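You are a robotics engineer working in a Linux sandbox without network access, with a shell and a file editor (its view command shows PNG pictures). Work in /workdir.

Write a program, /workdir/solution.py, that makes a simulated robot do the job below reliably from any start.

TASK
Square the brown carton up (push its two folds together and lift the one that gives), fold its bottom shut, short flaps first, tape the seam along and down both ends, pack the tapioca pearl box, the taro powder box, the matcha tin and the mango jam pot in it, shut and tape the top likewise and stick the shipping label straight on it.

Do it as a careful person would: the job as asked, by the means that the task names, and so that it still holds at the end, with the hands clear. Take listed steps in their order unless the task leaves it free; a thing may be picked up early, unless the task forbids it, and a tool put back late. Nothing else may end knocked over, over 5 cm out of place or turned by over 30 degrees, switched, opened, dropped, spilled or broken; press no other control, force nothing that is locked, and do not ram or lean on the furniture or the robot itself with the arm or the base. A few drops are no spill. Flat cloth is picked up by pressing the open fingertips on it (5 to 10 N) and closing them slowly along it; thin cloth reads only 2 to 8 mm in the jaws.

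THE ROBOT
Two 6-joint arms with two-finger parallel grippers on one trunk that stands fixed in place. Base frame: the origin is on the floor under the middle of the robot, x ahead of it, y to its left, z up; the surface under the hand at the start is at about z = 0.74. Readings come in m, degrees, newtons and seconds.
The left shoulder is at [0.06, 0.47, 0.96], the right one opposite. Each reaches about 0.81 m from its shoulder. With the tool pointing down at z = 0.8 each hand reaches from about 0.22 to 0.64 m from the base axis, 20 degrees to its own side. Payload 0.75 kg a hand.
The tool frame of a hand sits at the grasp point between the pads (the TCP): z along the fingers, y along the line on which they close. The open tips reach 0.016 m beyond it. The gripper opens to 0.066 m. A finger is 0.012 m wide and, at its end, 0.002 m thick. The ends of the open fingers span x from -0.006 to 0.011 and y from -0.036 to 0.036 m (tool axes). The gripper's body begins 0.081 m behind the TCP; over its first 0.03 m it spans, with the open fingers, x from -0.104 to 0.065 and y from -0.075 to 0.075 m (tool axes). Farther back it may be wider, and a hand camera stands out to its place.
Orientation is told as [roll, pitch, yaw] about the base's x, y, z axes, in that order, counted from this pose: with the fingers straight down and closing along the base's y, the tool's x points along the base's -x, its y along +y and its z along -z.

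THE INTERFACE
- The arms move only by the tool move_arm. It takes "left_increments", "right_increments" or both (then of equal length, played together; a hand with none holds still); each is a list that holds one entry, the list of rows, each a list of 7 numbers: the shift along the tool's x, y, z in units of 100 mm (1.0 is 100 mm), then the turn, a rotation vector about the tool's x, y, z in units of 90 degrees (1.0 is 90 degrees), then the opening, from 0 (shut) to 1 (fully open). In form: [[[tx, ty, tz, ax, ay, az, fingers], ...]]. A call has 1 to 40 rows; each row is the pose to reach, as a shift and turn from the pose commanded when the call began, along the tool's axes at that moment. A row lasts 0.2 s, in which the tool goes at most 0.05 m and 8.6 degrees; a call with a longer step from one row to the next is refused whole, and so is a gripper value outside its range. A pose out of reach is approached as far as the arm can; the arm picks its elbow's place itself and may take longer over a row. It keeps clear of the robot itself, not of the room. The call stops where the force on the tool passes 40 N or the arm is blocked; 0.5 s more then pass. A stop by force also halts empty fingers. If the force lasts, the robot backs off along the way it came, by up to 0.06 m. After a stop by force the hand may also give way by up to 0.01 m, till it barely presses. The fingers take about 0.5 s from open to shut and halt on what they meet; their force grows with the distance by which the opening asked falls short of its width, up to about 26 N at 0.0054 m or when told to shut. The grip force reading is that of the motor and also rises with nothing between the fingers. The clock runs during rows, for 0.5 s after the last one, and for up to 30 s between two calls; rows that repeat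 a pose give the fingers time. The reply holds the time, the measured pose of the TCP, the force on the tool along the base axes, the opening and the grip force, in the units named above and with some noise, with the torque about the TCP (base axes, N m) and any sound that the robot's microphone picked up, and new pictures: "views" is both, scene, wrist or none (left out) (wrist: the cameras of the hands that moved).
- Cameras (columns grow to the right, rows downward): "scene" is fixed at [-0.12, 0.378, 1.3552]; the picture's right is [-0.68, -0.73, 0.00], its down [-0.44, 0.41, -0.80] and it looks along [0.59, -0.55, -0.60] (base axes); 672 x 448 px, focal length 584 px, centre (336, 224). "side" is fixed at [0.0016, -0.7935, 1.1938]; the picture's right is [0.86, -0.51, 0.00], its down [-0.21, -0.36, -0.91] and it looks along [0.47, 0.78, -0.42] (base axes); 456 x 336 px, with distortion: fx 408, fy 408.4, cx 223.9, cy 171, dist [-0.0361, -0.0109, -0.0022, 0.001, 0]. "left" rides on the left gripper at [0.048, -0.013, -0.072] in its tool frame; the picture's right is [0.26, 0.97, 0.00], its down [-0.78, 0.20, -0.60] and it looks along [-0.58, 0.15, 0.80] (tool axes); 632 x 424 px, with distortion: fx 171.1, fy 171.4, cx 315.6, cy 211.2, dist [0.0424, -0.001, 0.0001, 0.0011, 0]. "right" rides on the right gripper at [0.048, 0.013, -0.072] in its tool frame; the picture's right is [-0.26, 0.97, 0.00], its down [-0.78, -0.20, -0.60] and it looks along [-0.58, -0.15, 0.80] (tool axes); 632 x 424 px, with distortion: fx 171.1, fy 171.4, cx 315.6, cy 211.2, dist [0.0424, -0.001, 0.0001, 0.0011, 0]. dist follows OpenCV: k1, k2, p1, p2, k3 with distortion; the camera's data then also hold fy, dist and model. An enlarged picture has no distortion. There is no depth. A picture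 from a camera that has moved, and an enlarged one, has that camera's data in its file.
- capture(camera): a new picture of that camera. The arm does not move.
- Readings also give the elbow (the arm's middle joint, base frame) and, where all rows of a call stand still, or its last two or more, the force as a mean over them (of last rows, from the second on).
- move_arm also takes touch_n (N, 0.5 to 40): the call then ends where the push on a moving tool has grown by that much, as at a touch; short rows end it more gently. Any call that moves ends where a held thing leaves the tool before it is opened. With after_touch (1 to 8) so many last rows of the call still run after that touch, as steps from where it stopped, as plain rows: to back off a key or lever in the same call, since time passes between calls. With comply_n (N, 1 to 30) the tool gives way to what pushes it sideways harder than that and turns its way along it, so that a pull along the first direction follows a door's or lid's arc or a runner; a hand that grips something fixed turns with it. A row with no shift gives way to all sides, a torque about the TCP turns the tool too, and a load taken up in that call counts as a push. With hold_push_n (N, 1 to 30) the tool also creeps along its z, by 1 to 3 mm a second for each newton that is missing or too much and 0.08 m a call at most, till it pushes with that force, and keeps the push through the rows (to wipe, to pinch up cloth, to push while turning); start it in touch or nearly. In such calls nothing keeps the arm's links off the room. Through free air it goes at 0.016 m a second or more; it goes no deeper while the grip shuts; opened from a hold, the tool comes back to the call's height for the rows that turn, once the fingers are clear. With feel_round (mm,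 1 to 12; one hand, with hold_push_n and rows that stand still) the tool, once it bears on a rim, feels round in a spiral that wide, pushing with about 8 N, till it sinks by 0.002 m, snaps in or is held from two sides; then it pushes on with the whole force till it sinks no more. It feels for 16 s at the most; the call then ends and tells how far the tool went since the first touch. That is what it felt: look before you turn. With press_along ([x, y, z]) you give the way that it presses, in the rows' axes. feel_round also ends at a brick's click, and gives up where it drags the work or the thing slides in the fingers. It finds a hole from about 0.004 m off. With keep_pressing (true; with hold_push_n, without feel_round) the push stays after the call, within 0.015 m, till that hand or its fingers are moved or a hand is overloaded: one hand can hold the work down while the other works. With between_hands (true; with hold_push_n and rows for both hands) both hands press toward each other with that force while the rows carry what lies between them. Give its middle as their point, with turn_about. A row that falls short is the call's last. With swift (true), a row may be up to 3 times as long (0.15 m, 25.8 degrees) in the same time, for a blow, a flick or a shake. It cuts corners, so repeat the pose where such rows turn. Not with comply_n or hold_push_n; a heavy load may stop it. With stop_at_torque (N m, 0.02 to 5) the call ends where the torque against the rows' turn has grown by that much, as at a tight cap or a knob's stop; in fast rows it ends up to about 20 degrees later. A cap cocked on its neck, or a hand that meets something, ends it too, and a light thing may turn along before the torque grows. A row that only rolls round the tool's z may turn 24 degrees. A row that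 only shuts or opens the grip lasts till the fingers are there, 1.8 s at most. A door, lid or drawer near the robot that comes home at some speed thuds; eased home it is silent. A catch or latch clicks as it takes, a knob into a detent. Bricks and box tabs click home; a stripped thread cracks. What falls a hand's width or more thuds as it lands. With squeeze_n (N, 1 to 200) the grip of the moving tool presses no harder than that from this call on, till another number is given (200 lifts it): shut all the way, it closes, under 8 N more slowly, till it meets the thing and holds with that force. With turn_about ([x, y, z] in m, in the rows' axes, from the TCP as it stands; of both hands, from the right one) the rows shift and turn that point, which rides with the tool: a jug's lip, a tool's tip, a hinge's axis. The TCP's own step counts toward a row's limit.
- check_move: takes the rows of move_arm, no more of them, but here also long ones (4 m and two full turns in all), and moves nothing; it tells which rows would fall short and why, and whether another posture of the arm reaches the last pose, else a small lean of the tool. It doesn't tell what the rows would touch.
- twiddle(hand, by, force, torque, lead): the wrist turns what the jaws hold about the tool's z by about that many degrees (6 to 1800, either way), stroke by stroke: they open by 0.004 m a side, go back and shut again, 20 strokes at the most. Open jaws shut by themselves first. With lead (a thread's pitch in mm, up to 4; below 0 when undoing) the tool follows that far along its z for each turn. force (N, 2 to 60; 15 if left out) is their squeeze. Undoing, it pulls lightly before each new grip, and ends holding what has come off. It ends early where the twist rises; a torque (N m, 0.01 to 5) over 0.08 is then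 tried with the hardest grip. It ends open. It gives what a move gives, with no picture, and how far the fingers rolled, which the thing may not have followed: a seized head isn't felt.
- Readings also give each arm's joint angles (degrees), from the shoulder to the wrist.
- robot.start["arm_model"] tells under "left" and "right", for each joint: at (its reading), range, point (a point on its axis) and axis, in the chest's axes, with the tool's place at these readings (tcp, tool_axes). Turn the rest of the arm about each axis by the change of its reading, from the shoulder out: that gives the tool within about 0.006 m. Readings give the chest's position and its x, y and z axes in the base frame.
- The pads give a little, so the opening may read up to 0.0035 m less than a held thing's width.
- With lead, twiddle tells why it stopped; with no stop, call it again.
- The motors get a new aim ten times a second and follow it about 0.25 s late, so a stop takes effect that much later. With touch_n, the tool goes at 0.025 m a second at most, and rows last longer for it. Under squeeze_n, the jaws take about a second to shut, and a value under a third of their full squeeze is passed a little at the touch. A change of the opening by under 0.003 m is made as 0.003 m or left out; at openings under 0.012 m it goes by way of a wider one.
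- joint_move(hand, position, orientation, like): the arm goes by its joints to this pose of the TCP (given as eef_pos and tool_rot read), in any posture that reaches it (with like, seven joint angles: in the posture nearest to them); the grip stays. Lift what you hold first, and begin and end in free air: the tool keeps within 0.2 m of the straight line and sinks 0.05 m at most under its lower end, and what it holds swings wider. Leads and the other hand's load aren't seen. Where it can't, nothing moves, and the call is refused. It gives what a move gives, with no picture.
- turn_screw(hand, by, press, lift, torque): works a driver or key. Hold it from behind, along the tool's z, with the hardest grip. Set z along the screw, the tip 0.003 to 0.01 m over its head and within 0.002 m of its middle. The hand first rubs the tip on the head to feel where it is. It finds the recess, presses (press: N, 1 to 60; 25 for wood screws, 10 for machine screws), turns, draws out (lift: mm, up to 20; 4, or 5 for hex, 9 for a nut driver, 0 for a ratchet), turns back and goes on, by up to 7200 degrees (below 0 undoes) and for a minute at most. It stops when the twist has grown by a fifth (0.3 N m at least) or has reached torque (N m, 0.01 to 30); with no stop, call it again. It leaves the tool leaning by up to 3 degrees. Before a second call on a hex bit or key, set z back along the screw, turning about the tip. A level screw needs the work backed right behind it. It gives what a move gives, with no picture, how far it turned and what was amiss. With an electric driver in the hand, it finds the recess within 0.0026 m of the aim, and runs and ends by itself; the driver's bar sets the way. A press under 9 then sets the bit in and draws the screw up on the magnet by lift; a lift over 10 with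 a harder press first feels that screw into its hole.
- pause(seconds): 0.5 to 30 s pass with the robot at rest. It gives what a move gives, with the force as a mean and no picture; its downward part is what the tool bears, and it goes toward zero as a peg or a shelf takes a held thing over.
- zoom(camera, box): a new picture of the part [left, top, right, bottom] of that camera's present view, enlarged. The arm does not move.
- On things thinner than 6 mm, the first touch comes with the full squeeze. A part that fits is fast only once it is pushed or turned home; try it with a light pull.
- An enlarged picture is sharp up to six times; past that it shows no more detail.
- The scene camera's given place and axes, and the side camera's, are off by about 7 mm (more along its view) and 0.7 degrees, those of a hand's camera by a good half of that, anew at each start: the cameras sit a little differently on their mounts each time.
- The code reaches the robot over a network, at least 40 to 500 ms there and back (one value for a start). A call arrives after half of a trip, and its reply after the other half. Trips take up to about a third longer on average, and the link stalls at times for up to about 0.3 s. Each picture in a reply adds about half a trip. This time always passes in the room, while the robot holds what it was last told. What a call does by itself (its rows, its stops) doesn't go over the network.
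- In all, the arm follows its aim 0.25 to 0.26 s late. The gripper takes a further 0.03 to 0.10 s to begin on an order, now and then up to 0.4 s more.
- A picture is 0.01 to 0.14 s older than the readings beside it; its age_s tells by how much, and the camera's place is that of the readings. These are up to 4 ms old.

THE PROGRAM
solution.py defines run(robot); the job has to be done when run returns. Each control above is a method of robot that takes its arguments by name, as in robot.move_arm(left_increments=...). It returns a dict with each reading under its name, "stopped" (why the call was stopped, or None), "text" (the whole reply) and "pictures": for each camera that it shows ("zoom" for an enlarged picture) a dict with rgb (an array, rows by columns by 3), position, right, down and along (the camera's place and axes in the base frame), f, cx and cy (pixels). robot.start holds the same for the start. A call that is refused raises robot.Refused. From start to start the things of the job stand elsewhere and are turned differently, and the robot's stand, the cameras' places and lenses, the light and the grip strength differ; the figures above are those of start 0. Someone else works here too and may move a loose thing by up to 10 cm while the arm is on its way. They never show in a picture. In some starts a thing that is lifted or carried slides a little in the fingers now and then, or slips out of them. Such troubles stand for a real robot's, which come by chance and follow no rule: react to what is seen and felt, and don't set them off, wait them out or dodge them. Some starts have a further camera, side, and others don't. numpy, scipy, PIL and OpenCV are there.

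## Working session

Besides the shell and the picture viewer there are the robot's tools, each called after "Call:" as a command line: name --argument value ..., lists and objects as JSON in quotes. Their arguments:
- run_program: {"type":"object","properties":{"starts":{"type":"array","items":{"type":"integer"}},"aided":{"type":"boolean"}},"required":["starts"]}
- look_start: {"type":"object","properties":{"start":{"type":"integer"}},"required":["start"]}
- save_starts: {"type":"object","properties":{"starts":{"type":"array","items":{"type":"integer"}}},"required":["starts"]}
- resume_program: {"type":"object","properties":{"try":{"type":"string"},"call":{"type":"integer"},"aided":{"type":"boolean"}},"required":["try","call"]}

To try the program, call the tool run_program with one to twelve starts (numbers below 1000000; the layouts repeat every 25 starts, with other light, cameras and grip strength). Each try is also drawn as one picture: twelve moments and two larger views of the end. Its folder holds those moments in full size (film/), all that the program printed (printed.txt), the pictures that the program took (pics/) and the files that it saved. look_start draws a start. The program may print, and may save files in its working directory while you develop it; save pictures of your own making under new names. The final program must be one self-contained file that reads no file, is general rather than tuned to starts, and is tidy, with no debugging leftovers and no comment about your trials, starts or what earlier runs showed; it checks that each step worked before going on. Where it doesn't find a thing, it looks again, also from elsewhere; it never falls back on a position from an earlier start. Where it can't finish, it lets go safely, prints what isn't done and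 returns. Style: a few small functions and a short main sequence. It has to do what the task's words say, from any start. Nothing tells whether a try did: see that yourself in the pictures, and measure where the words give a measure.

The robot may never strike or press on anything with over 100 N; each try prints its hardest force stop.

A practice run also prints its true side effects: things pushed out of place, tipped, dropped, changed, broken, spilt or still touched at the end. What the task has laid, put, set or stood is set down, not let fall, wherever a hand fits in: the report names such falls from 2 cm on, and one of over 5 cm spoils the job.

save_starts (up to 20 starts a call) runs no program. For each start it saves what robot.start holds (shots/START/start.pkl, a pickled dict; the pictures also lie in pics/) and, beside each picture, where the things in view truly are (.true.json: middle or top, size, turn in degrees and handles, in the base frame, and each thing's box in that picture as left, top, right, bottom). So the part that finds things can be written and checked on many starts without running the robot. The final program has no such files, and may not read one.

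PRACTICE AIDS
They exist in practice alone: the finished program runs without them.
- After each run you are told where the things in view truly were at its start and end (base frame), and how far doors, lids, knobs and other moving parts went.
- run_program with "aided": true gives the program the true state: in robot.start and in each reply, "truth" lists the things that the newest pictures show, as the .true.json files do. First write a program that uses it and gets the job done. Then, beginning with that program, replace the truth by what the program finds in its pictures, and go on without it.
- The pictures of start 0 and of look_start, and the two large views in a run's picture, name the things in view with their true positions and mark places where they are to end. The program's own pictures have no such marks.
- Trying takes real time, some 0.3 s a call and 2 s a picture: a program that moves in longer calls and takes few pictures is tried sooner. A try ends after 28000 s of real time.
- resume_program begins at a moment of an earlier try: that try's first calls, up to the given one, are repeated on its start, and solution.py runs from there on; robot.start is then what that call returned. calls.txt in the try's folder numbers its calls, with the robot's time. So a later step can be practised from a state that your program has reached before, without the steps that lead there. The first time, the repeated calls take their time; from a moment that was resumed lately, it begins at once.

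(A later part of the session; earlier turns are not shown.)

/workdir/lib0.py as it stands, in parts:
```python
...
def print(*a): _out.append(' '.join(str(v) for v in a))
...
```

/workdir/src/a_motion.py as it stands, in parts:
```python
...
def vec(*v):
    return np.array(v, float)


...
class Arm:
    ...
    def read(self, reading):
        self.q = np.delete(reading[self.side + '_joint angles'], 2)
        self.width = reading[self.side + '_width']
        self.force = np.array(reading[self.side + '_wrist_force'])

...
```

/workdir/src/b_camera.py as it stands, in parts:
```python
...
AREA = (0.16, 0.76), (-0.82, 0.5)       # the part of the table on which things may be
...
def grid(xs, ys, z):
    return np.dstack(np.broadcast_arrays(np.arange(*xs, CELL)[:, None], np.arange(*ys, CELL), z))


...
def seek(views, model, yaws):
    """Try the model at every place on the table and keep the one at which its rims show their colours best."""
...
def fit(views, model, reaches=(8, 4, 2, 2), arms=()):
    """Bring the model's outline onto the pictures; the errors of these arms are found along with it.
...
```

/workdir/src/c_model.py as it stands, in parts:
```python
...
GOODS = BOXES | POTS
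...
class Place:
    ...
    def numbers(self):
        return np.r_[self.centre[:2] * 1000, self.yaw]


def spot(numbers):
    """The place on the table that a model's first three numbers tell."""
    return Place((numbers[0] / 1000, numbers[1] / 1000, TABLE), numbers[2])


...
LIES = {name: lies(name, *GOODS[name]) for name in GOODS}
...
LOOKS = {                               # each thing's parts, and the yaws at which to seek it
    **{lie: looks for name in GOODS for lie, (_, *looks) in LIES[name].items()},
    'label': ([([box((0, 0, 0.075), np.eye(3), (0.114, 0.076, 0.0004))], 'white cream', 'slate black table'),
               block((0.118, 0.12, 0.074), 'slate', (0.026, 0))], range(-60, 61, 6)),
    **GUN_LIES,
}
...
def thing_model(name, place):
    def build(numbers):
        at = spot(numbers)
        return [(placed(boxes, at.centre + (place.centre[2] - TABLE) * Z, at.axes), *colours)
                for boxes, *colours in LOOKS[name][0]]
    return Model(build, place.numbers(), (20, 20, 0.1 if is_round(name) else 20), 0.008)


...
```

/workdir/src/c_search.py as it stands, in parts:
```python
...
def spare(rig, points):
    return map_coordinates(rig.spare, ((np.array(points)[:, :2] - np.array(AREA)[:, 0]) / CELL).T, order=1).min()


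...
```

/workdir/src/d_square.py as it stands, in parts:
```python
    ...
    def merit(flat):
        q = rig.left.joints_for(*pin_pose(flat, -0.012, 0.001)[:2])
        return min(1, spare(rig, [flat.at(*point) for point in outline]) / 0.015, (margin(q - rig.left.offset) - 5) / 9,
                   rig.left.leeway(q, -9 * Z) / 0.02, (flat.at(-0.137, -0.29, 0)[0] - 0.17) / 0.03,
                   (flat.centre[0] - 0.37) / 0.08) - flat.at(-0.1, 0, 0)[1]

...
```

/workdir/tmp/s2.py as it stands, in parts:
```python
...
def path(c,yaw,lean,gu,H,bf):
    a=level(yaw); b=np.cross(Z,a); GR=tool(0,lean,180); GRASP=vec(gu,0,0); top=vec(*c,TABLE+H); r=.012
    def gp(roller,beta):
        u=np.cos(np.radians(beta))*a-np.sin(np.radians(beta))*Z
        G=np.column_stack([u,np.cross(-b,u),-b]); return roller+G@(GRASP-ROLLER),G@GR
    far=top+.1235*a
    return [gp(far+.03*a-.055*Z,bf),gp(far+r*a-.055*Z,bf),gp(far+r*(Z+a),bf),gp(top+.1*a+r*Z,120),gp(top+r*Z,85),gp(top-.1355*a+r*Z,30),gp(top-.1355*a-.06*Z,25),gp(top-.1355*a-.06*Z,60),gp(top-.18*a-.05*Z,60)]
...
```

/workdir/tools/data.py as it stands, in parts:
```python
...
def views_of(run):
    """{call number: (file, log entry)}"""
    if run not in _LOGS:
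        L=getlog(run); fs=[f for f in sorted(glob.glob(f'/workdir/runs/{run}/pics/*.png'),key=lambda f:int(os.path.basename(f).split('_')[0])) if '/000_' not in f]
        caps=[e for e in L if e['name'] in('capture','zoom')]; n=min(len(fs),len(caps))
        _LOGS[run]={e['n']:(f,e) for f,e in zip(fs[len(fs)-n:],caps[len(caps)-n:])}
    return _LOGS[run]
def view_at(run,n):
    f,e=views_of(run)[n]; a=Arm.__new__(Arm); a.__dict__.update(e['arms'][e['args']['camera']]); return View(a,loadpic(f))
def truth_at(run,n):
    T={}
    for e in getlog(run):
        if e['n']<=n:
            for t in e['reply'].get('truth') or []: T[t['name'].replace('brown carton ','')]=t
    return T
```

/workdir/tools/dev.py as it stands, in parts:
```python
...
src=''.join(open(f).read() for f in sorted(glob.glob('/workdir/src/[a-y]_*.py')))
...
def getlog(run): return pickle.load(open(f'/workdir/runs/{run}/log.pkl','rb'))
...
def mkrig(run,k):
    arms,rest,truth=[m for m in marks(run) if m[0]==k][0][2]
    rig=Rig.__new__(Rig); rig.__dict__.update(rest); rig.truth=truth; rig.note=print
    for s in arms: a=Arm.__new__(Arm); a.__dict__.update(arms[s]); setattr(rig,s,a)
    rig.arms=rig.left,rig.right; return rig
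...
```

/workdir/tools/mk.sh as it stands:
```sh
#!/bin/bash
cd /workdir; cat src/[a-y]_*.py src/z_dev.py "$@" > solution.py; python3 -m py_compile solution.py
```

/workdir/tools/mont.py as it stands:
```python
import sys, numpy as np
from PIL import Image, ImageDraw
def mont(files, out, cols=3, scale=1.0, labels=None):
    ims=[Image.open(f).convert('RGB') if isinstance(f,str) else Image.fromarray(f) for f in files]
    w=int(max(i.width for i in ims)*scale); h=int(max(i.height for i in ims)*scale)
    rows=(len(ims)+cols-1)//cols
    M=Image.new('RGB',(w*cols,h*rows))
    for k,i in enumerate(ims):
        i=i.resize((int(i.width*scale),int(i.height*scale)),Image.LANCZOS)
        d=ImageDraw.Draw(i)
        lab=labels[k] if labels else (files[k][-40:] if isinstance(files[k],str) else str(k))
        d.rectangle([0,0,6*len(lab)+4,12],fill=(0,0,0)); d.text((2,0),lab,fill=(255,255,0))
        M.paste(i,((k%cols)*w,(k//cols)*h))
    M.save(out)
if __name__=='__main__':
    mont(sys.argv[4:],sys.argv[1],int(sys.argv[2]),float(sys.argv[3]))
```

```bash
cd /workdir && grep -v "round t\|round mango jam pot \[" runs/119_start3/out.txt | sed -n '17,80p' | cut -c1-170
```

```text
NOTE tapioca pearl box [0.371, 0.093, 0.76] yaw -1.0 tilt 0 | OK [371.  97.  -1.]
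== 102 drop at call 190
[194] mango  520 278 0 sh 1.00 e -3 6 0  
[259] round matcha tin [455.9  89.7  -0. ] share 0.89
[259] round mango jam pot on its side [547.5  88.3  17.8] share 0.57
NOTE mango jam pot on its side [0.547, 0.082, 0.767] yaw 97.0 tilt 88 | OK [548.  88.  18.]
[259] plan mango jam pot on its side left (0, 15, 0, 0, -13) [430. 360. 270.] (0, 15, 0, 0, 0, 0)
[263] mango  546 90 17 sh 0.49 e -1 8 17  
[274] mango  426 357 269 sh 0.59 e -4 5 89  
[274] plan mango jam pot on its side left (0, 45, 180, 0, 0) [430. 360.  60.] (0, 45, 180, 0, 0, 90)
[278] mango  425 358 268 sh 0.82 e -5 6 88  
[317] mango  430 360 60 sh 0.18 e -3 7 60  TOUR
[317] RETRY Failed('the mango jam pot is not to be seen')
[378] round matcha tin [455.9  89.8  -0. ] share 0.92
[378] round mango jam pot on its lid [428.9 357.8   0. ] share 0.67
[378] plan mango jam pot on its lid left (345, 0, 0, 0, 0) [430. 360.   0.] (345, 0, 0, 0, 0, 0)
[382] mango  428 359 0 sh 0.93 e -5 6 0  
[393] mango  430 361 345 sh 0.83 e -5 6 -15  
[393] plan mango jam pot on its lid left (300, 38, 180, 0, 0) [430. 360.   0.] (75, 38, 180, 0, 0, 90)
[397] mango  432 360 345 sh 0.62 e -3 5 -15  
[409] mango  430 367 76 sh 0.60 e -3 9 76  
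[409] plan mango jam pot on its side left (0, 0, 0, 0, 0) [430. 360. 270.] (0, 0, 0, 0, 0, 0)
[413] mango  429 363 75 sh 0.80 e -4 5 75  
[424] mango  426 360 270 sh 0.78 e -3 6 90  
[424] plan mango jam pot on its side left (0, 45, 180, 0, 0) [430. 360.  60.] (0, 45, 180, 0, 0, 90)
[428] mango  425 358 270 sh 0.91 e -4 4 90  
[440] mango  430 360 60 sh 0.80 e -3 6 60  
NOTE   -> mango jam pot [0.433, 0.354, 0.761] yaw -40.0 tilt 0
== 103 drop at call 440
[444] taro p 409 249 79 sh 0.95 e -2 5 0  
[508] round matcha tin [456.   89.8  -0. ] share 0.92
NOTE taro powder box on its end [0.386, 0.267, 0.782] yaw -166.0 tilt 90 | OK [384. 273.  15.]
[508] plan taro powder box on its end left (180, 0, 0, 0, 0) [330. 210.  30.] (180, 0, 0, 0, 0, 0)
[512] taro p 384 272 14 sh 1.00 e -2 5 0  
[523] taro p 330 210 210 sh 1.00 e -1 4 -90  
[523] plan taro powder box on its end left (0, 45, 180, 0, 0) [330. 210.  60.] (0, 45, 180, 0, 0, 90)
[527] taro p 328 211 211 sh 1.00 e -3 5 -89  
[538] taro p 333 214 60 sh 0.91 e -1 4 1  
NOTE   -> taro powder box [0.334, 0.209, 0.759] yaw 59.0 tilt 179
== 104 drop at call 538
[542] matcha 454 91 0 sh 0.97 e -2 6 0  
[607] round matcha tin on its lid [371.6 273.5   0. ] share 0.64
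NOTE matcha tin [0.456, 0.085, 0.76] yaw -23.0 tilt 0 | WRONG ['matcha tin on its lid'] [372. 274.   0.]
[607] plan matcha tin on its lid left (240, 0, 0, 0, 0) [480. 160.   0.] (330, 0, 0, 0, 0, 0)
[611] matcha 373 275 0 sh 0.55 e -83 190 0  
[615] STOP stopped in row 4 (left hand): the held thing left the tool; the commanded pose is now the measured one < bring_in_reach shift pick go move
[615] RETRY Failed('an arm was stopped')
[678] round matcha tin on its lid [372.2 277.1   0. ] share 0.67
[678] plan matcha tin on its lid left (255, 0, 0, 0, 0) [480. 160.   0.] (330, 0, 0, 0, 0, 0)
[688] matcha 346 356 0 sh 0.68 e -2 4 0  TOUR
[688] RETRY Failed('the matcha tin on its lid is not where it was')
FAIL Failed('the matcha tin on its lid is not where it was') <lambda>:2032 > set_upright:1389 > bring_in_reach:1382 > shift:1369 > pick:1344 > confirm:830
```

```bash
cd /workdir && cat > tmp/q.py <<'E'
exec(open('/workdir/tools/dev.py').read())
L=getlog('119_start3'); last=None
for e in L:
    if e['n']>=540:
        for t in e['reply'].get('truth') or []:
            if 'matcha' in t['name'] and (t['centre'],t['tilt'])!=last: last=t['centre'],t['tilt']; print(e['n'],e['name'],last,t['yaw'])
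    if e['name']=='capture' and 600<e['n']<690: print(e['n'],e['args'],[t['name'][:8] for t in e['reply'].get('truth') or [] if 'carton' not in t['name']])
E
python3 tmp/q.py | cut -c1-160; python3 - <<'E'
import glob
f=sorted(glob.glob('/workdir/runs/119_start3/pics/*.png'),key=lambda s:int(s.split('/')[-1].split('_')[0]))
print([x.split('/')[-1] for x in f[-24:]])
E
```

```text
603 {'camera': 'right'} []
606 {'camera': 'right'} []
611 {'camera': 'left'} []
615 move_arm ([0.375, 0.272, 0.76], 180) 5.0
625 {'camera': 'left'} ['tapioca ', 'taro pow', 'matcha t', 'mango ja', 'shipping', 'red tape', 'label fe']
628 {'camera': 'left'} ['tapioca ', 'taro pow', 'matcha t', 'mango ja', 'shipping', 'red tape', 'label fe']
632 {'camera': 'left'} ['tapioca ', 'taro pow', 'matcha t', 'mango ja', 'shipping', 'label fe', 'red tape']
635 {'camera': 'left'} ['tapioca ', 'taro pow', 'matcha t', 'mango ja', 'shipping', 'label fe', 'red tape']
638 {'camera': 'left'} ['tapioca ', 'taro pow', 'matcha t', 'mango ja', 'shipping', 'label fe']
641 {'camera': 'left'} ['tapioca ', 'taro pow', 'matcha t', 'mango ja', 'shipping']
645 {'camera': 'left'} ['tapioca ', 'taro pow', 'matcha t', 'mango ja', 'shipping']
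648 {'camera': 'left'} ['tapioca ', 'taro pow', 'matcha t', 'mango ja', 'shipping', 'red tape']
653 {'camera': 'right'} ['tapioca ', 'taro pow', 'matcha t', 'mango ja', 'shipping', 'red tape', 'label fe']
656 {'camera': 'right'} ['tapioca ', 'taro pow', 'matcha t', 'mango ja', 'shipping', 'red tape', 'label fe']
659 {'camera': 'right'} ['tapioca ', 'taro pow', 'matcha t', 'mango ja', 'shipping', 'red tape', 'label fe']
662 {'camera': 'right'} ['tapioca ', 'taro pow', 'matcha t', 'mango ja', 'shipping', 'red tape', 'label fe', 'leaflet']
665 {'camera': 'right'} ['tapioca ', 'taro pow', 'matcha t', 'mango ja', 'shipping', 'red tape', 'label fe']
668 {'camera': 'right'} ['tapioca ', 'taro pow', 'matcha t', 'mango ja', 'shipping']
671 {'camera': 'right'} ['tapioca ', 'taro pow', 'matcha t', 'mango ja', 'shipping']
674 {'camera': 'right'} ['tapioca ', 'taro pow', 'matcha t', 'mango ja', 'shipping', 'label fe']
677 {'camera': 'right'} ['tapioca ', 'taro pow', 'matcha t', 'mango ja', 'shipping', 'red tape', 'leaflet']
680 move_arm ([0.372, 0.279, 0.76], 180) 6.0
681 pause ([0.348, 0.352, 0.76], 180) 7.0
682 {'camera': 'left'} ['tapioca ', 'taro pow', 'matcha t', 'mango ja', 'shipping', 'label fe', 'red tape']
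685 {'camera': 'left'} ['tapioca ', 'taro pow', 'matcha t', 'mango ja', 'shipping', 'red tape', 'label fe']
688 {'camera': 'left'} ['tapioca ', 'taro pow', 'matcha t', 'mango ja', 'shipping', 'red tape']
['658_right.png', '661_right.png', '664_right.png', '670_left.png', '684_left.png', '687_left.png', '691_left.png', '694_left.png', '697_left.png', '700_left.png', '705_left.png', '708_left.png', '713_right.png', '716_right.png', '719_right.png', '722_right.png', '725_right.png', '728_right.png', '731_right.png', '734_right.png', '737_right.png', '743_left.png', '746_left.png', '749_left.png']
```

```bash
cd /workdir && tools/mk.sh exp/drop_gun.py
```

```text
(no output)
```

Call:
run_program --starts '[2,8,14,19]' --aided true

```text
start 2: the program ran to its end; ended at 798 s after 325 calls; force stops 0; side effects: parcel back bottom is still touched; parcel front bottom is still touched; picture: runs/120_start2/film.png
truly, at the start (base frame, m): brown carton middle [0.365, -0.142, 0.742], turned -70.0 degrees; tapioca pearl box middle [0.346, 0.15, 0.76], turned 42.0 degrees; brown carton inside top [0.323, -0.158, 0.828], turned -70.0 degrees; taro powder box middle [0.224, 0.114, 0.758], turned -103.0 degrees; matcha tin middle [0.457, 0.06, 0.76], turned -95.0 degrees; mango jam pot middle [0.294, 0.315, 0.76], turned 16.0 degrees; shipping label middle [0.582, 0.11, 0.815], turned -108.0 degrees; brown carton left bottom flap middle [0.268, -0.141, 0.749], turned to 0.0 degrees (shut 90.0, open 0.0); brown carton left wall middle [0.353, -0.109, 0.749], turned to 2.0 degrees (shut 90.0, open 0.0); brown carton front bottom flap middle [0.277, -0.175, 0.742], turned to 0.0 degrees (shut 90.0, open 0.0); brown carton left top flap middle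 [0.437, -0.078, 0.749], turned to 0.0 degrees (shut 90.0, open 0.0); label feeder middle [0.607, 0.102, 0.777], turned -108.0 degrees; brown carton front top flap middle [0.453, -0.109, 0.742], turned to 0.0 degrees (shut 90.0, open 0.0); brown carton back bottom flap middle [0.336, -0.334, 0.752], turned to 0.0 degrees (shut 90.0, open 0.0); brown carton back wall middle [0.424, -0.301, 0.752], turned to 178.0 degrees (shut 90.0, open 0.0); brown carton back top flap middle [0.512, -0.269, 0.752], turned to 0.0 degrees (shut 90.0, open 0.0)
truly, at the end (base frame, m): brown carton middle [0.385, -0.098, 0.876], turned 144.0 degrees; tapioca pearl box middle [0.346, 0.15, 0.76], turned 42.0 degrees; brown carton inside top [0.334, -0.168, 0.921], turned 144.0 degrees; taro powder box middle [0.224, 0.114, 0.758], turned -103.0 degrees; matcha tin middle [0.457, 0.06, 0.76], turned -95.0 degrees; mango jam pot middle [0.294, 0.315, 0.76], turned 16.0 degrees; shipping label middle [0.582, 0.11, 0.815], turned -108.0 degrees; brown carton right bottom flap middle [0.271, -0.121, 0.924], turned to 89.3 degrees (shut 90.0, open 0.0); brown carton right wall middle [0.236, -0.096, 0.876], turned to 90.2 degrees (shut 90.0, open 0.0); brown carton front bottom flap middle [0.36, -0.133, 0.934], turned to 81.2 degrees (shut 90.0, open 0.0); brown carton back bottom flap middle [0.308, -0.204, 0.932], turned to 83.8 degrees (shut 90.0, open 0.0); red tape gun middle [0.449, -0.645, 0.769], turned 5.0 degrees; brown carton back wall middle [0.283, -0.238, 0.876], turned to 89.8 degrees (shut 90.0, open 0.0); brown carton right top flap middle [0.236, -0.096, 0.787], turned to 0.8 degrees (shut 90.0, open 0.0); brown carton front top flap middle [0.385, -0.098, 0.783], turned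 to 0.3 degrees (shut 90.0, open 0.0); brown carton back top flap middle [0.283, -0.238, 0.783], turned to 0.9 degrees (shut 90.0, open 0.0)
truly, parts that move: brown carton left bottom flap turns from 90 (shut) to 0 (open) degrees: 0 at the start, -1 to 140.3 on the way, 89.4 at the end; brown carton left wall turns from 90 (shut) to 0 (open) degrees: 2 at the start, 2 to 135 on the way, 90.2 at the end; brown carton front bottom flap turns from 90 (shut) to 0 (open) degrees: 0 at the start, -7.8 to 90.5 on the way, 81.2 at the end; brown carton left top flap turns from 90 (shut) to 0 (open) degrees: 0 at the start, 0 to 1 on the way, 1 at the end; brown carton front top flap turns from 90 (shut) to 0 (open) degrees: 0 at the start, -1.3 to 1.3 on the way, 0.3 at the end; brown carton back bottom flap turns from 90 (shut) to 0 (open) degrees: 0 at the start, -3.9 to 90.5 on the way, 83.8 at the end; brown carton back wall turns from 90 (shut) to 0 (open) degrees: 178 at the start, 45 to 178 on the way, 89.8 at the end; brown carton back top flap turns from 90 (shut) to 0 (open) degrees: 0 at the start, -1.6 to 1.6 on the way, 0.9 at the end

start 8: the program ran to its end; ended at 1251 s after 489 calls; force stops 0; side effects: parcel back bottom is still touched; parcel front bottom is still touched; picture: runs/120_start8/film.png
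truly, at the start (base frame, m): brown carton middle [0.518, -0.234, 0.742], turned -94.0 degrees; tapioca pearl box middle [0.445, 0.026, 0.76], turned 144.0 degrees; brown carton inside top [0.474, -0.231, 0.828], turned -94.0 degrees; taro powder box middle [0.309, 0.053, 0.758], turned -179.0 degrees; matcha tin middle [0.618, -0.057, 0.76], turned -35.0 degrees; mango jam pot middle [0.396, 0.203, 0.76], turned -12.0 degrees; shipping label middle [0.601, 0.072, 0.815], turned -69.0 degrees; brown carton left bottom flap middle [0.431, -0.193, 0.749], turned to 0.0 degrees (shut 90.0, open 0.0); brown carton front bottom flap middle [0.425, -0.227, 0.742], turned to 0.0 degrees (shut 90.0, open 0.0); label feeder middle [0.625, 0.082, 0.777], turned -69.0 degrees; brown carton back bottom flap middle [0.412, -0.397, 0.752], turned to 0.0 degrees (shut 90.0, open 0.0); brown carton left wall middle [0.521, -0.199, 0.749], turned to 2.0 degrees (shut 90.0, open 0.0); brown carton back wall middle [0.505, -0.404, 0.752], turned to 178.0 degrees (shut 90.0, open 0.0); brown carton left top flap middle [0.611, -0.206, 0.749], turned to 0.0 degrees (shut 90.0, open 0.0); brown carton front top flap middle [0.612, -0.242, 0.742], turned to 0.0 degrees (shut 90.0, open 0.0); brown carton back top flap middle [0.599, -0.411, 0.752], turned to 0.0 degrees (shut 90.0, open 0.0)
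truly, at the end (base frame, m): brown carton middle [0.395, -0.096, 0.876], turned 145.0 degrees; tapioca pearl box middle [0.3, 0.222, 0.76], turned 60.0 degrees; brown carton inside top [0.346, -0.168, 0.921], turned 145.0 degrees; taro powder box middle [0.309, 0.053, 0.758], turned -179.0 degrees; matcha tin middle [0.425, 0.101, 0.761], turned 10.0 degrees; mango jam pot middle [0.396, 0.203, 0.76], turned -12.0 degrees; shipping label middle [0.601, 0.072, 0.815], turned -69.0 degrees; brown carton right bottom flap middle [0.279, -0.123, 0.92], turned to 94.2 degrees (shut 90.0, open 0.0); brown carton right wall middle [0.244, -0.098, 0.876], turned to 89.1 degrees (shut 90.0, open 0.0); brown carton front bottom flap middle [0.37, -0.132, 0.927], turned to 90.4 degrees (shut 90.0, open 0.0); brown carton back bottom flap middle [0.319, -0.202, 0.927], turned to 90.5 degrees (shut 90.0, open 0.0); brown carton back wall middle [0.294, -0.238, 0.876], turned to 90.9 degrees (shut 90.0, open 0.0); brown carton right top flap middle [0.245, -0.098, 0.786], turned to 0.6 degrees (shut 90.0, open 0.0); brown carton left bottom flap middle [0.41, -0.211, 0.921], turned to 93.0 degrees (shut 90.0, open 0.0); brown carton front top flap middle [0.395, -0.097, 0.783], turned to 0.6 degrees (shut 90.0, open 0.0); red tape gun middle [0.706, -0.435, 0.769], turned 104.0 degrees
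truly, parts that move: brown carton left bottom flap turns from 90 (shut) to 0 (open) degrees: 0 at the start, -0.6 to 139.9 on the way, 93 at the end; brown carton front bottom flap turns from 90 (shut) to 0 (open) degrees: 0 at the start, -8.3 to 90.5 on the way, 90.4 at the end; brown carton back bottom flap turns from 90 (shut) to 0 (open) degrees: 0 at the start, -4.7 to 90.6 on the way, 90.5 at the end; brown carton left wall turns from 90 (shut) to 0 (open) degrees: 2 at the start, 2 to 135 on the way, 89.1 at the end; brown carton back wall turns from 90 (shut) to 0 (open) degrees: 178 at the start, 45 to 178 on the way, 90.9 at the end; brown carton left top flap turns from 90 (shut) to 0 (open) degrees: 0 at the start, 0 to 0 on the way, 0 at the end; brown carton front top flap turns from 90 (shut) to 0 (open) degrees: 0 at the start, -3.2 to 1.8 on the way, 0.6 at the end; brown carton back top flap turns from 90 (shut) to 0 (open) degrees: 0 at the start, -1.8 to 2.5 on the way, 0.7 at the end
Trying again: the upturned gun is not to be seen.
Trying again: the tape gun is not in the fingers.

start 14: the program ran to its end; ended at 1574 s after 629 calls; force stops 0; side effects: parcel back bottom is still touched; parcel front bottom is still touched; picture: runs/120_start14/film.png
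truly, at the start (base frame, m): brown carton middle [0.34, -0.072, 0.742], turned -79.0 degrees; tapioca pearl box middle [0.343, 0.202, 0.76], turned -176.0 degrees; brown carton inside top [0.296, -0.08, 0.828], turned -79.0 degrees; taro powder box middle [0.416, 0.121, 0.758], turned 164.0 degrees; matcha tin middle [0.392, 0.293, 0.76], turned 3.0 degrees; mango jam pot middle [0.489, 0.29, 0.76], turned -67.0 degrees; shipping label middle [0.548, 0.142, 0.815], turned -93.0 degrees; brown carton left wall middle [0.333, -0.037, 0.749], turned to 2.0 degrees (shut 90.0, open 0.0); brown carton left top flap middle [0.421, -0.02, 0.749], turned to 0.0 degrees (shut 90.0, open 0.0); brown carton left bottom flap middle [0.245, -0.054, 0.749], turned to 0.0 degrees (shut 90.0, open 0.0); brown carton front top flap middle [0.432, -0.054, 0.742], turned to 0.0 degrees (shut 90.0, open 0.0); brown carton front bottom flap middle [0.247, -0.089, 0.742], turned to 0.0 degrees (shut 90.0, open 0.0); brown carton back wall middle [0.371, -0.238, 0.752], turned to 178.0 degrees (shut 90.0, open 0.0); brown carton back top flap middle [0.464, -0.221, 0.752], turned to 0.0 degrees (shut 90.0, open 0.0); brown carton back bottom flap middle [0.279, -0.256, 0.752], turned to 0.0 degrees (shut 90.0, open 0.0); label feeder middle [0.574, 0.141, 0.777], turned -93.0 degrees
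truly, at the end (base frame, m): brown carton middle [0.398, -0.093, 0.876], turned 143.0 degrees; tapioca pearl box middle [0.343, 0.202, 0.76], turned -176.0 degrees; brown carton inside top [0.346, -0.163, 0.921], turned 143.0 degrees; taro powder box middle [0.416, 0.121, 0.758], turned 164.0 degrees; matcha tin middle [0.392, 0.293, 0.76], turned 3.0 degrees; mango jam pot middle [0.489, 0.29, 0.76], turned -67.0 degrees; shipping label middle [0.548, 0.142, 0.815], turned -93.0 degrees; brown carton right bottom flap middle [0.28, -0.115, 0.924], turned to 89.6 degrees (shut 90.0, open 0.0); brown carton front bottom flap middle [0.373, -0.127, 0.936], turned to 78.8 degrees (shut 90.0, open 0.0); brown carton right wall middle [0.246, -0.087, 0.876], turned to 87.7 degrees (shut 90.0, open 0.0); brown carton back bottom flap middle [0.314, -0.194, 0.933], turned to 81.8 degrees (shut 90.0, open 0.0); red tape gun middle [0.447, -0.637, 0.769], turned 0.0 degrees; brown carton back wall middle [0.289, -0.228, 0.876], turned to 92.3 degrees (shut 90.0, open 0.0); brown carton left bottom flap middle [0.407, -0.207, 0.924], turned to 89.5 degrees (shut 90.0, open 0.0); brown carton right top flap middle [0.247, -0.087, 0.787], turned to 0.4 degrees (shut 90.0, open 0.0); brown carton front top flap middle [0.398, -0.094, 0.783], turned to 0.2 degrees (shut 90.0, open 0.0)
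truly, parts that move: brown carton left wall turns from 90 (shut) to 0 (open) degrees: 2 at the start, 2 to 135 on the way, 87.7 at the end; brown carton left top flap turns from 90 (shut) to 0 (open) degrees: 0 at the start, 0 to 0 on the way, 0 at the end; brown carton left bottom flap turns from 90 (shut) to 0 (open) degrees: 0 at the start, 0 to 135.9 on the way, 89.5 at the end; brown carton front top flap turns from 90 (shut) to 0 (open) degrees: 0 at the start, -1.7 to 3 on the way, 0.2 at the end; brown carton front bottom flap turns from 90 (shut) to 0 (open) degrees: 0 at the start, -7.9 to 90.3 on the way, 78.8 at the end; brown carton back wall turns from 90 (shut) to 0 (open) degrees: 178 at the start, 45 to 178 on the way, 92.3 at the end; brown carton back top flap turns from 90 (shut) to 0 (open) degrees: 0 at the start, -0.5 to 2.4 on the way, 0.8 at the end; brown carton back bottom flap turns from 90 (shut) to 0 (open) degrees: 0 at the start, -4.6 to 90.3 on the way, 81.8 at the end

start 19: the program ran to its end; ended at 742 s after 299 calls; force stops 0; side effects: parcel back bottom is still touched; parcel front bottom is still touched; picture: runs/120_start19/film.png
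truly, at the start (base frame, m): brown carton middle [0.44, -0.105, 0.742], turned -90.0 degrees; tapioca pearl box middle [0.34, 0.072, 0.76], turned -75.0 degrees; brown carton inside top [0.395, -0.105, 0.828], turned -90.0 degrees; taro powder box middle [0.453, 0.104, 0.758], turned 110.0 degrees; matcha tin middle [0.36, 0.214, 0.76], turned -53.0 degrees; mango jam pot middle [0.457, 0.226, 0.76], turned -172.0 degrees; shipping label middle [0.605, 0.14, 0.815], turned -90.0 degrees; brown carton left bottom flap middle [0.35, -0.07, 0.749], turned to 0.0 degrees (shut 90.0, open 0.0); brown carton front bottom flap middle [0.346, -0.105, 0.742], turned to 0.0 degrees (shut 90.0, open 0.0); brown carton left wall middle [0.44, -0.07, 0.749], turned to 2.0 degrees (shut 90.0, open 0.0); brown carton back bottom flap middle [0.346, -0.275, 0.752], turned to 0.0 degrees (shut 90.0, open 0.0); brown carton back wall middle [0.44, -0.275, 0.752], turned to 178.0 degrees (shut 90.0, open 0.0); brown carton left top flap middle [0.53, -0.07, 0.749], turned to 0.0 degrees (shut 90.0, open 0.0); brown carton right bottom flap middle [0.35, -0.31, 0.745], turned to -0.0 degrees (shut 90.0, open 0.0); brown carton front top flap middle [0.534, -0.105, 0.742], turned to 0.0 degrees (shut 90.0, open 0.0); brown carton right wall middle [0.44, -0.31, 0.745], turned to 2.0 degrees (shut 90.0, open 0.0)
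truly, at the end (base frame, m): brown carton middle [0.392, -0.095, 0.876], turned 144.0 degrees; tapioca pearl box middle [0.34, 0.072, 0.76], turned -75.0 degrees; brown carton inside top [0.341, -0.165, 0.921], turned 144.0 degrees; taro powder box middle [0.453, 0.104, 0.758], turned 110.0 degrees; matcha tin middle [0.36, 0.214, 0.76], turned -53.0 degrees; mango jam pot middle [0.457, 0.226, 0.76], turned -172.0 degrees; shipping label middle [0.605, 0.14, 0.815], turned -90.0 degrees; brown carton right bottom flap middle [0.277, -0.118, 0.921], turned to 93.1 degrees (shut 90.0, open 0.0); brown carton right wall middle [0.242, -0.093, 0.876], turned to 89.8 degrees (shut 90.0, open 0.0); brown carton front bottom flap middle [0.367, -0.13, 0.927], turned to 90.5 degrees (shut 90.0, open 0.0); brown carton back bottom flap middle [0.314, -0.2, 0.927], turned to 90.5 degrees (shut 90.0, open 0.0); brown carton back wall middle [0.289, -0.235, 0.876], turned to 90.2 degrees (shut 90.0, open 0.0); brown carton right top flap middle [0.243, -0.093, 0.786], turned to 1.0 degrees (shut 90.0, open 0.0); brown carton left bottom flap middle [0.404, -0.211, 0.921], turned to 93.1 degrees (shut 90.0, open 0.0); brown carton front top flap middle [0.392, -0.096, 0.783], turned to 1.0 degrees (shut 90.0, open 0.0); brown carton back top flap middle [0.289, -0.235, 0.783], turned to 0.3 degrees (shut 90.0, open 0.0)
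truly, parts that move: brown carton left bottom flap turns from 90 (shut) to 0 (open) degrees: 0 at the start, -0.8 to 141.1 on the way, 93.1 at the end; brown carton front bottom flap turns from 90 (shut) to 0 (open) degrees: 0 at the start, -7.3 to 90.5 on the way, 90.5 at the end; brown carton left wall turns from 90 (shut) to 0 (open) degrees: 2 at the start, 2 to 135 on the way, 89.8 at the end; brown carton back bottom flap turns from 90 (shut) to 0 (open) degrees: 0 at the start, -4.1 to 90.5 on the way, 90.5 at the end; brown carton back wall turns from 90 (shut) to 0 (open) degrees: 178 at the start, 45 to 178 on the way, 90.2 at the end; brown carton left top flap turns from 90 (shut) to 0 (open) degrees: 0 at the start, 0 to 0 on the way, 0 at the end; brown carton right bottom flap turns from 90 (shut) to 0 (open) degrees: -0 at the start, -0.1 to 138.5 on the way, 93.1 at the end; brown carton front top flap turns from 90 (shut) to 0 (open) degrees: 0 at the start, -2.1 to 1.6 on the way, 1 at the end
Trying again: something is in the way of the hand at the gun on edge.
```

```bash
cd /workdir; for d in runs/120_*; do echo "== $d"; grep "NOTE\|RETRY\|FAIL\|STOP" $d/out.txt | cut -c1-150; done
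```

```text
== runs/120_start14
[244] STOP stopped in row 20 (right hand): the held thing left the tool; the commanded pose is now the measured one < <module> run main drop_on_way mo
NOTE gun f=0.65 calls 247 267 STALE [0.365, -0.647, 0.902] 1.0 14 [0.813, 0.945]
NOTE gun f=0.75 calls 294 313 STALE [0.365, -0.643, 0.901] 0.0 14 [0.813, 0.943]
NOTE gun f=0.66 calls 340 359 STALE [0.546, -0.392, 1.098] 132.0 86 [0.841, 1.174]
NOTE gun f=0.54 calls 385 404 STALE [0.548, -0.455, 1.081] 74.0 79 [0.842, 1.16]
NOTE gun f=0.42 calls 430 449 STALE [0.37, -0.641, 0.903] 0.0 13 [0.82, 0.944]
NOTE gun f=0.51 calls 475 494  [0.386, -0.447, 0.761] 20.0 176 [0.727, 0.808]
NOTE gun f=0.51 calls 528 547 STALE [0.361, -0.644, 0.9] -1.0 14 [0.812, 0.943]
NOTE gun f=0.59 calls 588 607 STALE [0.557, -0.438, 1.076] 78.0 83 [0.829, 1.154]
[629] STOP stopped in row 6 (right hand): the held thing left the tool; the commanded pose is now the measured one < _run_code <module> run main move
FAIL Failed('an arm was stopped') judge:362
== runs/120_start19
NOTE gun f=0.84 calls 241 260 STALE [0.368, -0.646, 0.9] 2.0 13 [0.814, 0.942]
[270] RETRY Failed('something is in the way of the hand at the gun on edge')
[296] RETRY Failed('something is in the way of the hand at the gun on edge')
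FAIL Failed('something is in the way of the hand at the gun on edge') bring_gun:1538 > tip_gun_down:1527 > grasp_gun:1489 > shut_on:1334
== runs/120_start2
NOTE gun f=0.69 calls 244 263 STALE [0.544, -0.394, 1.091] 129.0 87 [0.833, 1.166]
[286] STOP stopped in row 9 (right hand): the held thing left the tool; the commanded pose is now the measured one < <module> run main drop_on_way mov
NOTE gun f=0.65 calls 289 309  [0.505, -0.699, 0.769] 34.0 0 [0.74, 0.798]
[325] STOP stopped in row 10 (right hand): the held thing left the tool; the commanded pose is now the measured one < _run_code <module> run main move
FAIL Failed('an arm was stopped') judge:362
== runs/120_start8
NOTE gun f=0.65 calls 294 313 STALE [0.559, -0.421, 1.085] 114.0 90 [0.834, 1.16]
[349] RETRY Failed('the upturned gun is not to be seen')
NOTE gun f=0.60 calls 396 415  [0.679, -0.626, 0.769] 91.0 0 [0.74, 0.798]
NOTE gun f=0.81 calls 435 454  [0.75, -0.524, 0.769] 106.0 0 [0.74, 0.798]
[459] RETRY Failed('the tape gun is not in the fingers')
[486] RETRY Failed('the tape gun is not in the fingers')
FAIL Failed('the tape gun is not in the fingers') bring_gun:1541 > slide_gun:1507 > grasp_gun:1489 > shut_on:1337
```

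```bash
cd /workdir && sed -n '/== 100/,$p' runs/120_start19/out.txt | cut -c1-170; f=$(ls runs/120_start19/pics/*.png | sort -t/ -k4 -n | tail -14); echo $f | tr ' ' '\n' | xargs -n1 basename | tr '\n' ' '; ls runs/120_start19/film
```

```text
== 100 drop at call 231
[234] tape g 372 -646 1 sh 0.70 e 2 -2 0  
[238] TEXT heard: thud
[260] round gun on edge [ 714.8 -595.2  113.5] share 0.54
[260] round tapioca pearl box [ 218.3 -666.2   89.6] share 0.62
NOTE gun f=0.84 calls 241 260 STALE [0.368, -0.646, 0.9] 2.0 13 [0.814, 0.942]
[269] gun on 715 -596 113 sh 0.59 e 2 0 0  
[270] RETRY Failed('something is in the way of the hand at the gun on edge')
[292] round gun on edge [ 717.8 -595.   113.2] share 0.52
[292] round tapioca pearl box [ 218.4 -655.5   90.2] share 0.50
[295] gun on 717 -596 113 sh 0.62 e 2 0 0  
[296] RETRY Failed('something is in the way of the hand at the gun on edge')
FAIL Failed('something is in the way of the hand at the gun on edge') bring_gun:1538 > tip_gun_down:1527 > grasp_gun:1489 > shut_on:1334
295_right.png 298_right.png 302_right.png 304_scene.png 306_side.png 308_left.png 312_right.png 319_right.png 322_right.png 326_right.png 329_right.png 332_right.png 335_right.png 340_right.png 00_0s.png
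01_31s.png
02_71s.png
03_94s.png
04_126s.png
05_164s.png
06_221s.png
07_287s.png
08_361s.png
09_462s.png
10_603s.png
11_742s.png
```

```bash
cd /workdir && grep -h "round" runs/118_start7/out.txt runs/118_start24/out.txt | cut -c1-100; echo; grep "round" runs/120_*/out.txt | grep -v "gun" | cut -c6-120 | awk '{k=$1 $3 $4 $5; print}' | head -40; python3 tools/mont.py tmp/m.png 2 1 runs/120_start19/pics/322_right.png runs/120_start19/pics/340_right.png
```

```text
[278] round tape gun [ 343.9 -655.8   -7. ] share 0.87
[426] round tape gun [ 372.5 -643.2    0.1] share 0.86
[426] round tapioca pearl box [264.5 -13.3  24.4] share 0.71
[426] round taro powder box [257.4 182.  239.6] share 0.50
[426] round matcha tin [352.6 173.1   0. ] share 0.95
[426] round mango jam pot [461.9 137.9  -0. ] share 0.75
[295] round tape gun [ 364.4 -664.7   11.1] share 0.88

120_start19/out.txt:[260] round tapioca pearl box [ 218.3 -666.2   89.6] share 0.62
120_start19/out.txt:[292] round tapioca pearl box [ 218.4 -655.5   90.2] share 0.50
120_start8/out.txt:[454] round tapioca pearl box on its side [ 219.4 -654.9   90.4] share 0.53
```

View /workdir/tmp/m.png

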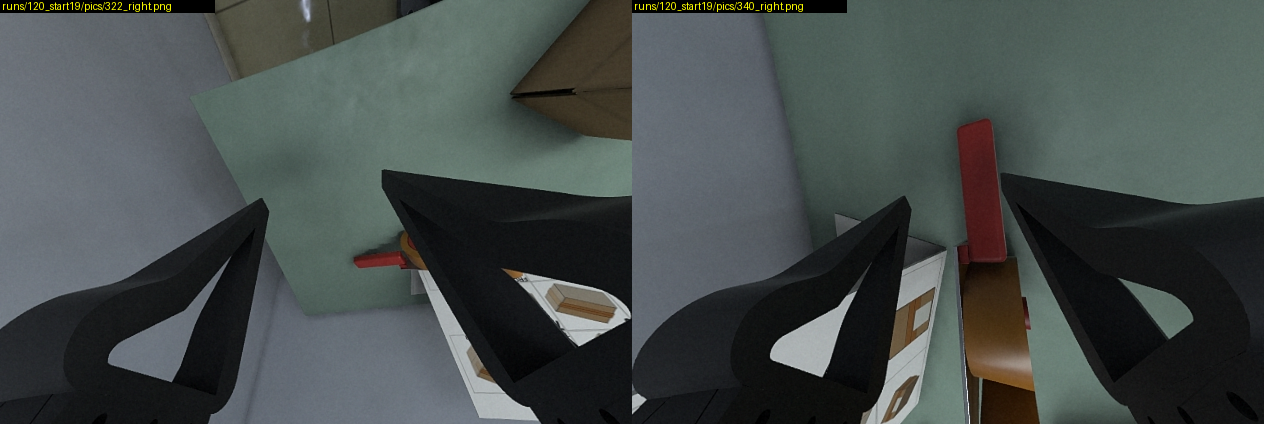

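```bash
cd /workdir && cat tools/lies.py
```

```text
exec(open('/workdir/tools/data.py').read())
from multiprocessing import Pool
import time
def rounds(run):
    """the views of each look_round"""
    out=[]; last=-99
    for n,(f,e) in views_of(run).items():
        if any(s[0]=='look_round' for s in e.get('site',[])):
            if n-last>9: out.append([])
            out[-1].append(n); last=n
    return out
def ev(job):
    run,ns=job; V=[view_at(run,n) for n in ns]; T=truth_at(run,ns[-1]); out=[]
    for name in GOODS:
        t=T[name]; c=vec(*t['centre']); s=''
        if c[2]>.79 or abs(c[2]-.74-SIZES[name][2]/2-.007)<.0015 and t['tilt']<5: continue
        for lie in LIES[name]:
            m=thing_model(lie,spot((0,0,0))); ok=spotted(V,m,LOOKS[lie][1])
            s+=f" | {m.share:.2f}"+(f" d{np.linalg.norm(m.numbers[:2]-c[:2]*1e3):.0f} y{m.numbers[2]:.0f}" if ok else '')
        out.append(f"{run} {ns[0]} {len(ns)}v {name[:4]} z{c[2]} tilt {t['tilt']} yaw {t['yaw']:.0f}"+s)
    return '\n'.join(out)
jobs=[(r.split('/')[-2],ns) for p in sys.argv[1:] for r in sorted(glob.glob(f'/workdir/runs/{p}/')) if os.path.exists(r+'log.pkl') for ns in rounds(r.split('/')[-2])]
with Pool(2) as P:
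    for l in P.imap(ev,jobs):
        if l: print(l,flush=True)
```

```bash
cd /workdir && cat > tools/phantom.py <<'E'
"""share of the best false fit when the true place of the thing is left out"""
exec(open('/workdir/tools/data.py').read().replace("exec(open('/workdir/tools/dev.py').read())","exec(open('/workdir/tools/dev.py').read().replace('exec(compile(src','src=src.replace(\"        best = max(best, (merit.max()\",\"        merit = merit * MASK[0]\\\\n        best = max(best, (merit.max()\"); exec(compile(src'))"))
from multiprocessing import Pool
MASK=[1]
def rounds(run):
    out=[]; last=-99
    for n,(f,e) in views_of(run).items():
        if any(s[0] in('look_round',) for s in e.get('site',[])):
            if n-last>9: out.append([])
            out[-1].append(n); last=n
    return out
def ev(job):
    run,ns=job; V=[view_at(run,n) for n in ns]; T=truth_at(run,ns[-1]); out=[]; rig=mkrig(run,1 if run<'119' else 100)
    cells=grid(*AREA,0)
    for name in GOODS:
        c=vec(*T[name]['centre']); MASK[0]=np.linalg.norm(cells[...,:2]-c[:2],axis=-1)>.1
        for lie in LIES[name]:
            m=thing_model(lie,spot((0,0,0))); seek(V,m,LOOKS[lie][1]); fit(V,m,(16,8,4,2,2))
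            if m.share>.38 and m.doubt[:2].max()<2 and np.linalg.norm(m.numbers[:2]-c[:2]*1e3)>40: out.append(f"{run} {ns[0]} {len(ns)}v {lie} {m.share:.2f} at {m.numbers.round()} spare {spare(rig,[spot(m.numbers).centre]):.3f}")
    return '\n'.join(out) or f'{run} {ns[0]} -'
jobs=[(r.split('/')[-2],ns) for p in sys.argv[1:] for r in sorted(glob.glob(f'/workdir/runs/{p}/')) if os.path.exists(r+'log.pkl') for ns in rounds(r.split('/')[-2])[:3]]
with Pool(2) as P:
    for l in P.imap(ev,jobs): print(l,flush=True)
E
head -3 tools/data.py; timeout 560 python3 tools/phantom.py '118_*' '120_*' '119_start16' 2>&1 | tail -60
```

```text
exec(open('/workdir/tools/dev.py').read())
import os
class FakeArm:
118_start11 379 -
118_start11 445 -
118_start24 279 -
118_start3 390 10v tapioca pearl box on its side 0.45 at [ 228. -638.   90.] spare 0.000
118_start310 416 -
118_start6 113 17v tapioca pearl box 0.45 at [213. -65.  90.] spare 0.000
118_start6 113 17v tapioca pearl box on its side 0.48 at [ 218. -175.   90.] spare 0.000
118_start7 262 -
118_start7 396 -
118_start9 345 -
120_start14 251 -
120_start14 297 -
120_start14 343 -
120_start19 244 6v tapioca pearl box 0.62 at [ 218. -666.   90.] spare 0.000
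120_start19 244 6v tapioca pearl box on its side 0.41 at [ 224. -658.   90.] spare 0.000
120_start19 276 6v tapioca pearl box 0.53 at [ 218. -655.   90.] spare 0.000
120_start19 276 6v tapioca pearl box on its end 0.47 at [ 225. -635.    1.] spare 0.000
120_start19 276 6v tapioca pearl box on its side 0.39 at [ 224. -657.   90.] spare 0.000
120_start2 247 6v tapioca pearl box 0.39 at [ 755. -391.   92.] spare 0.000
120_start2 293 -
120_start8 297 -
120_start8 355 -
120_start8 399 -
119_start16 70 17v tapioca pearl box on its side 0.46 at [ 217. -155.   91.] spare 0.000
119_start16 70 17v matcha tin on its lid 0.40 at [ 215. -609.    0.] spare 0.000
119_start16 139 17v tapioca pearl box on its end 0.48 at [ 219. -674.    2.] spare 0.000
119_start16 207 17v tapioca pearl box 0.39 at [ 211. -116.   90.] spare 0.000
119_start16 207 17v tapioca pearl box on its end 0.40 at [ 219. -666.    3.] spare 0.000
119_start16 207 17v tapioca pearl box on its side 0.47 at [ 218. -349.   91.] spare 0.000
```

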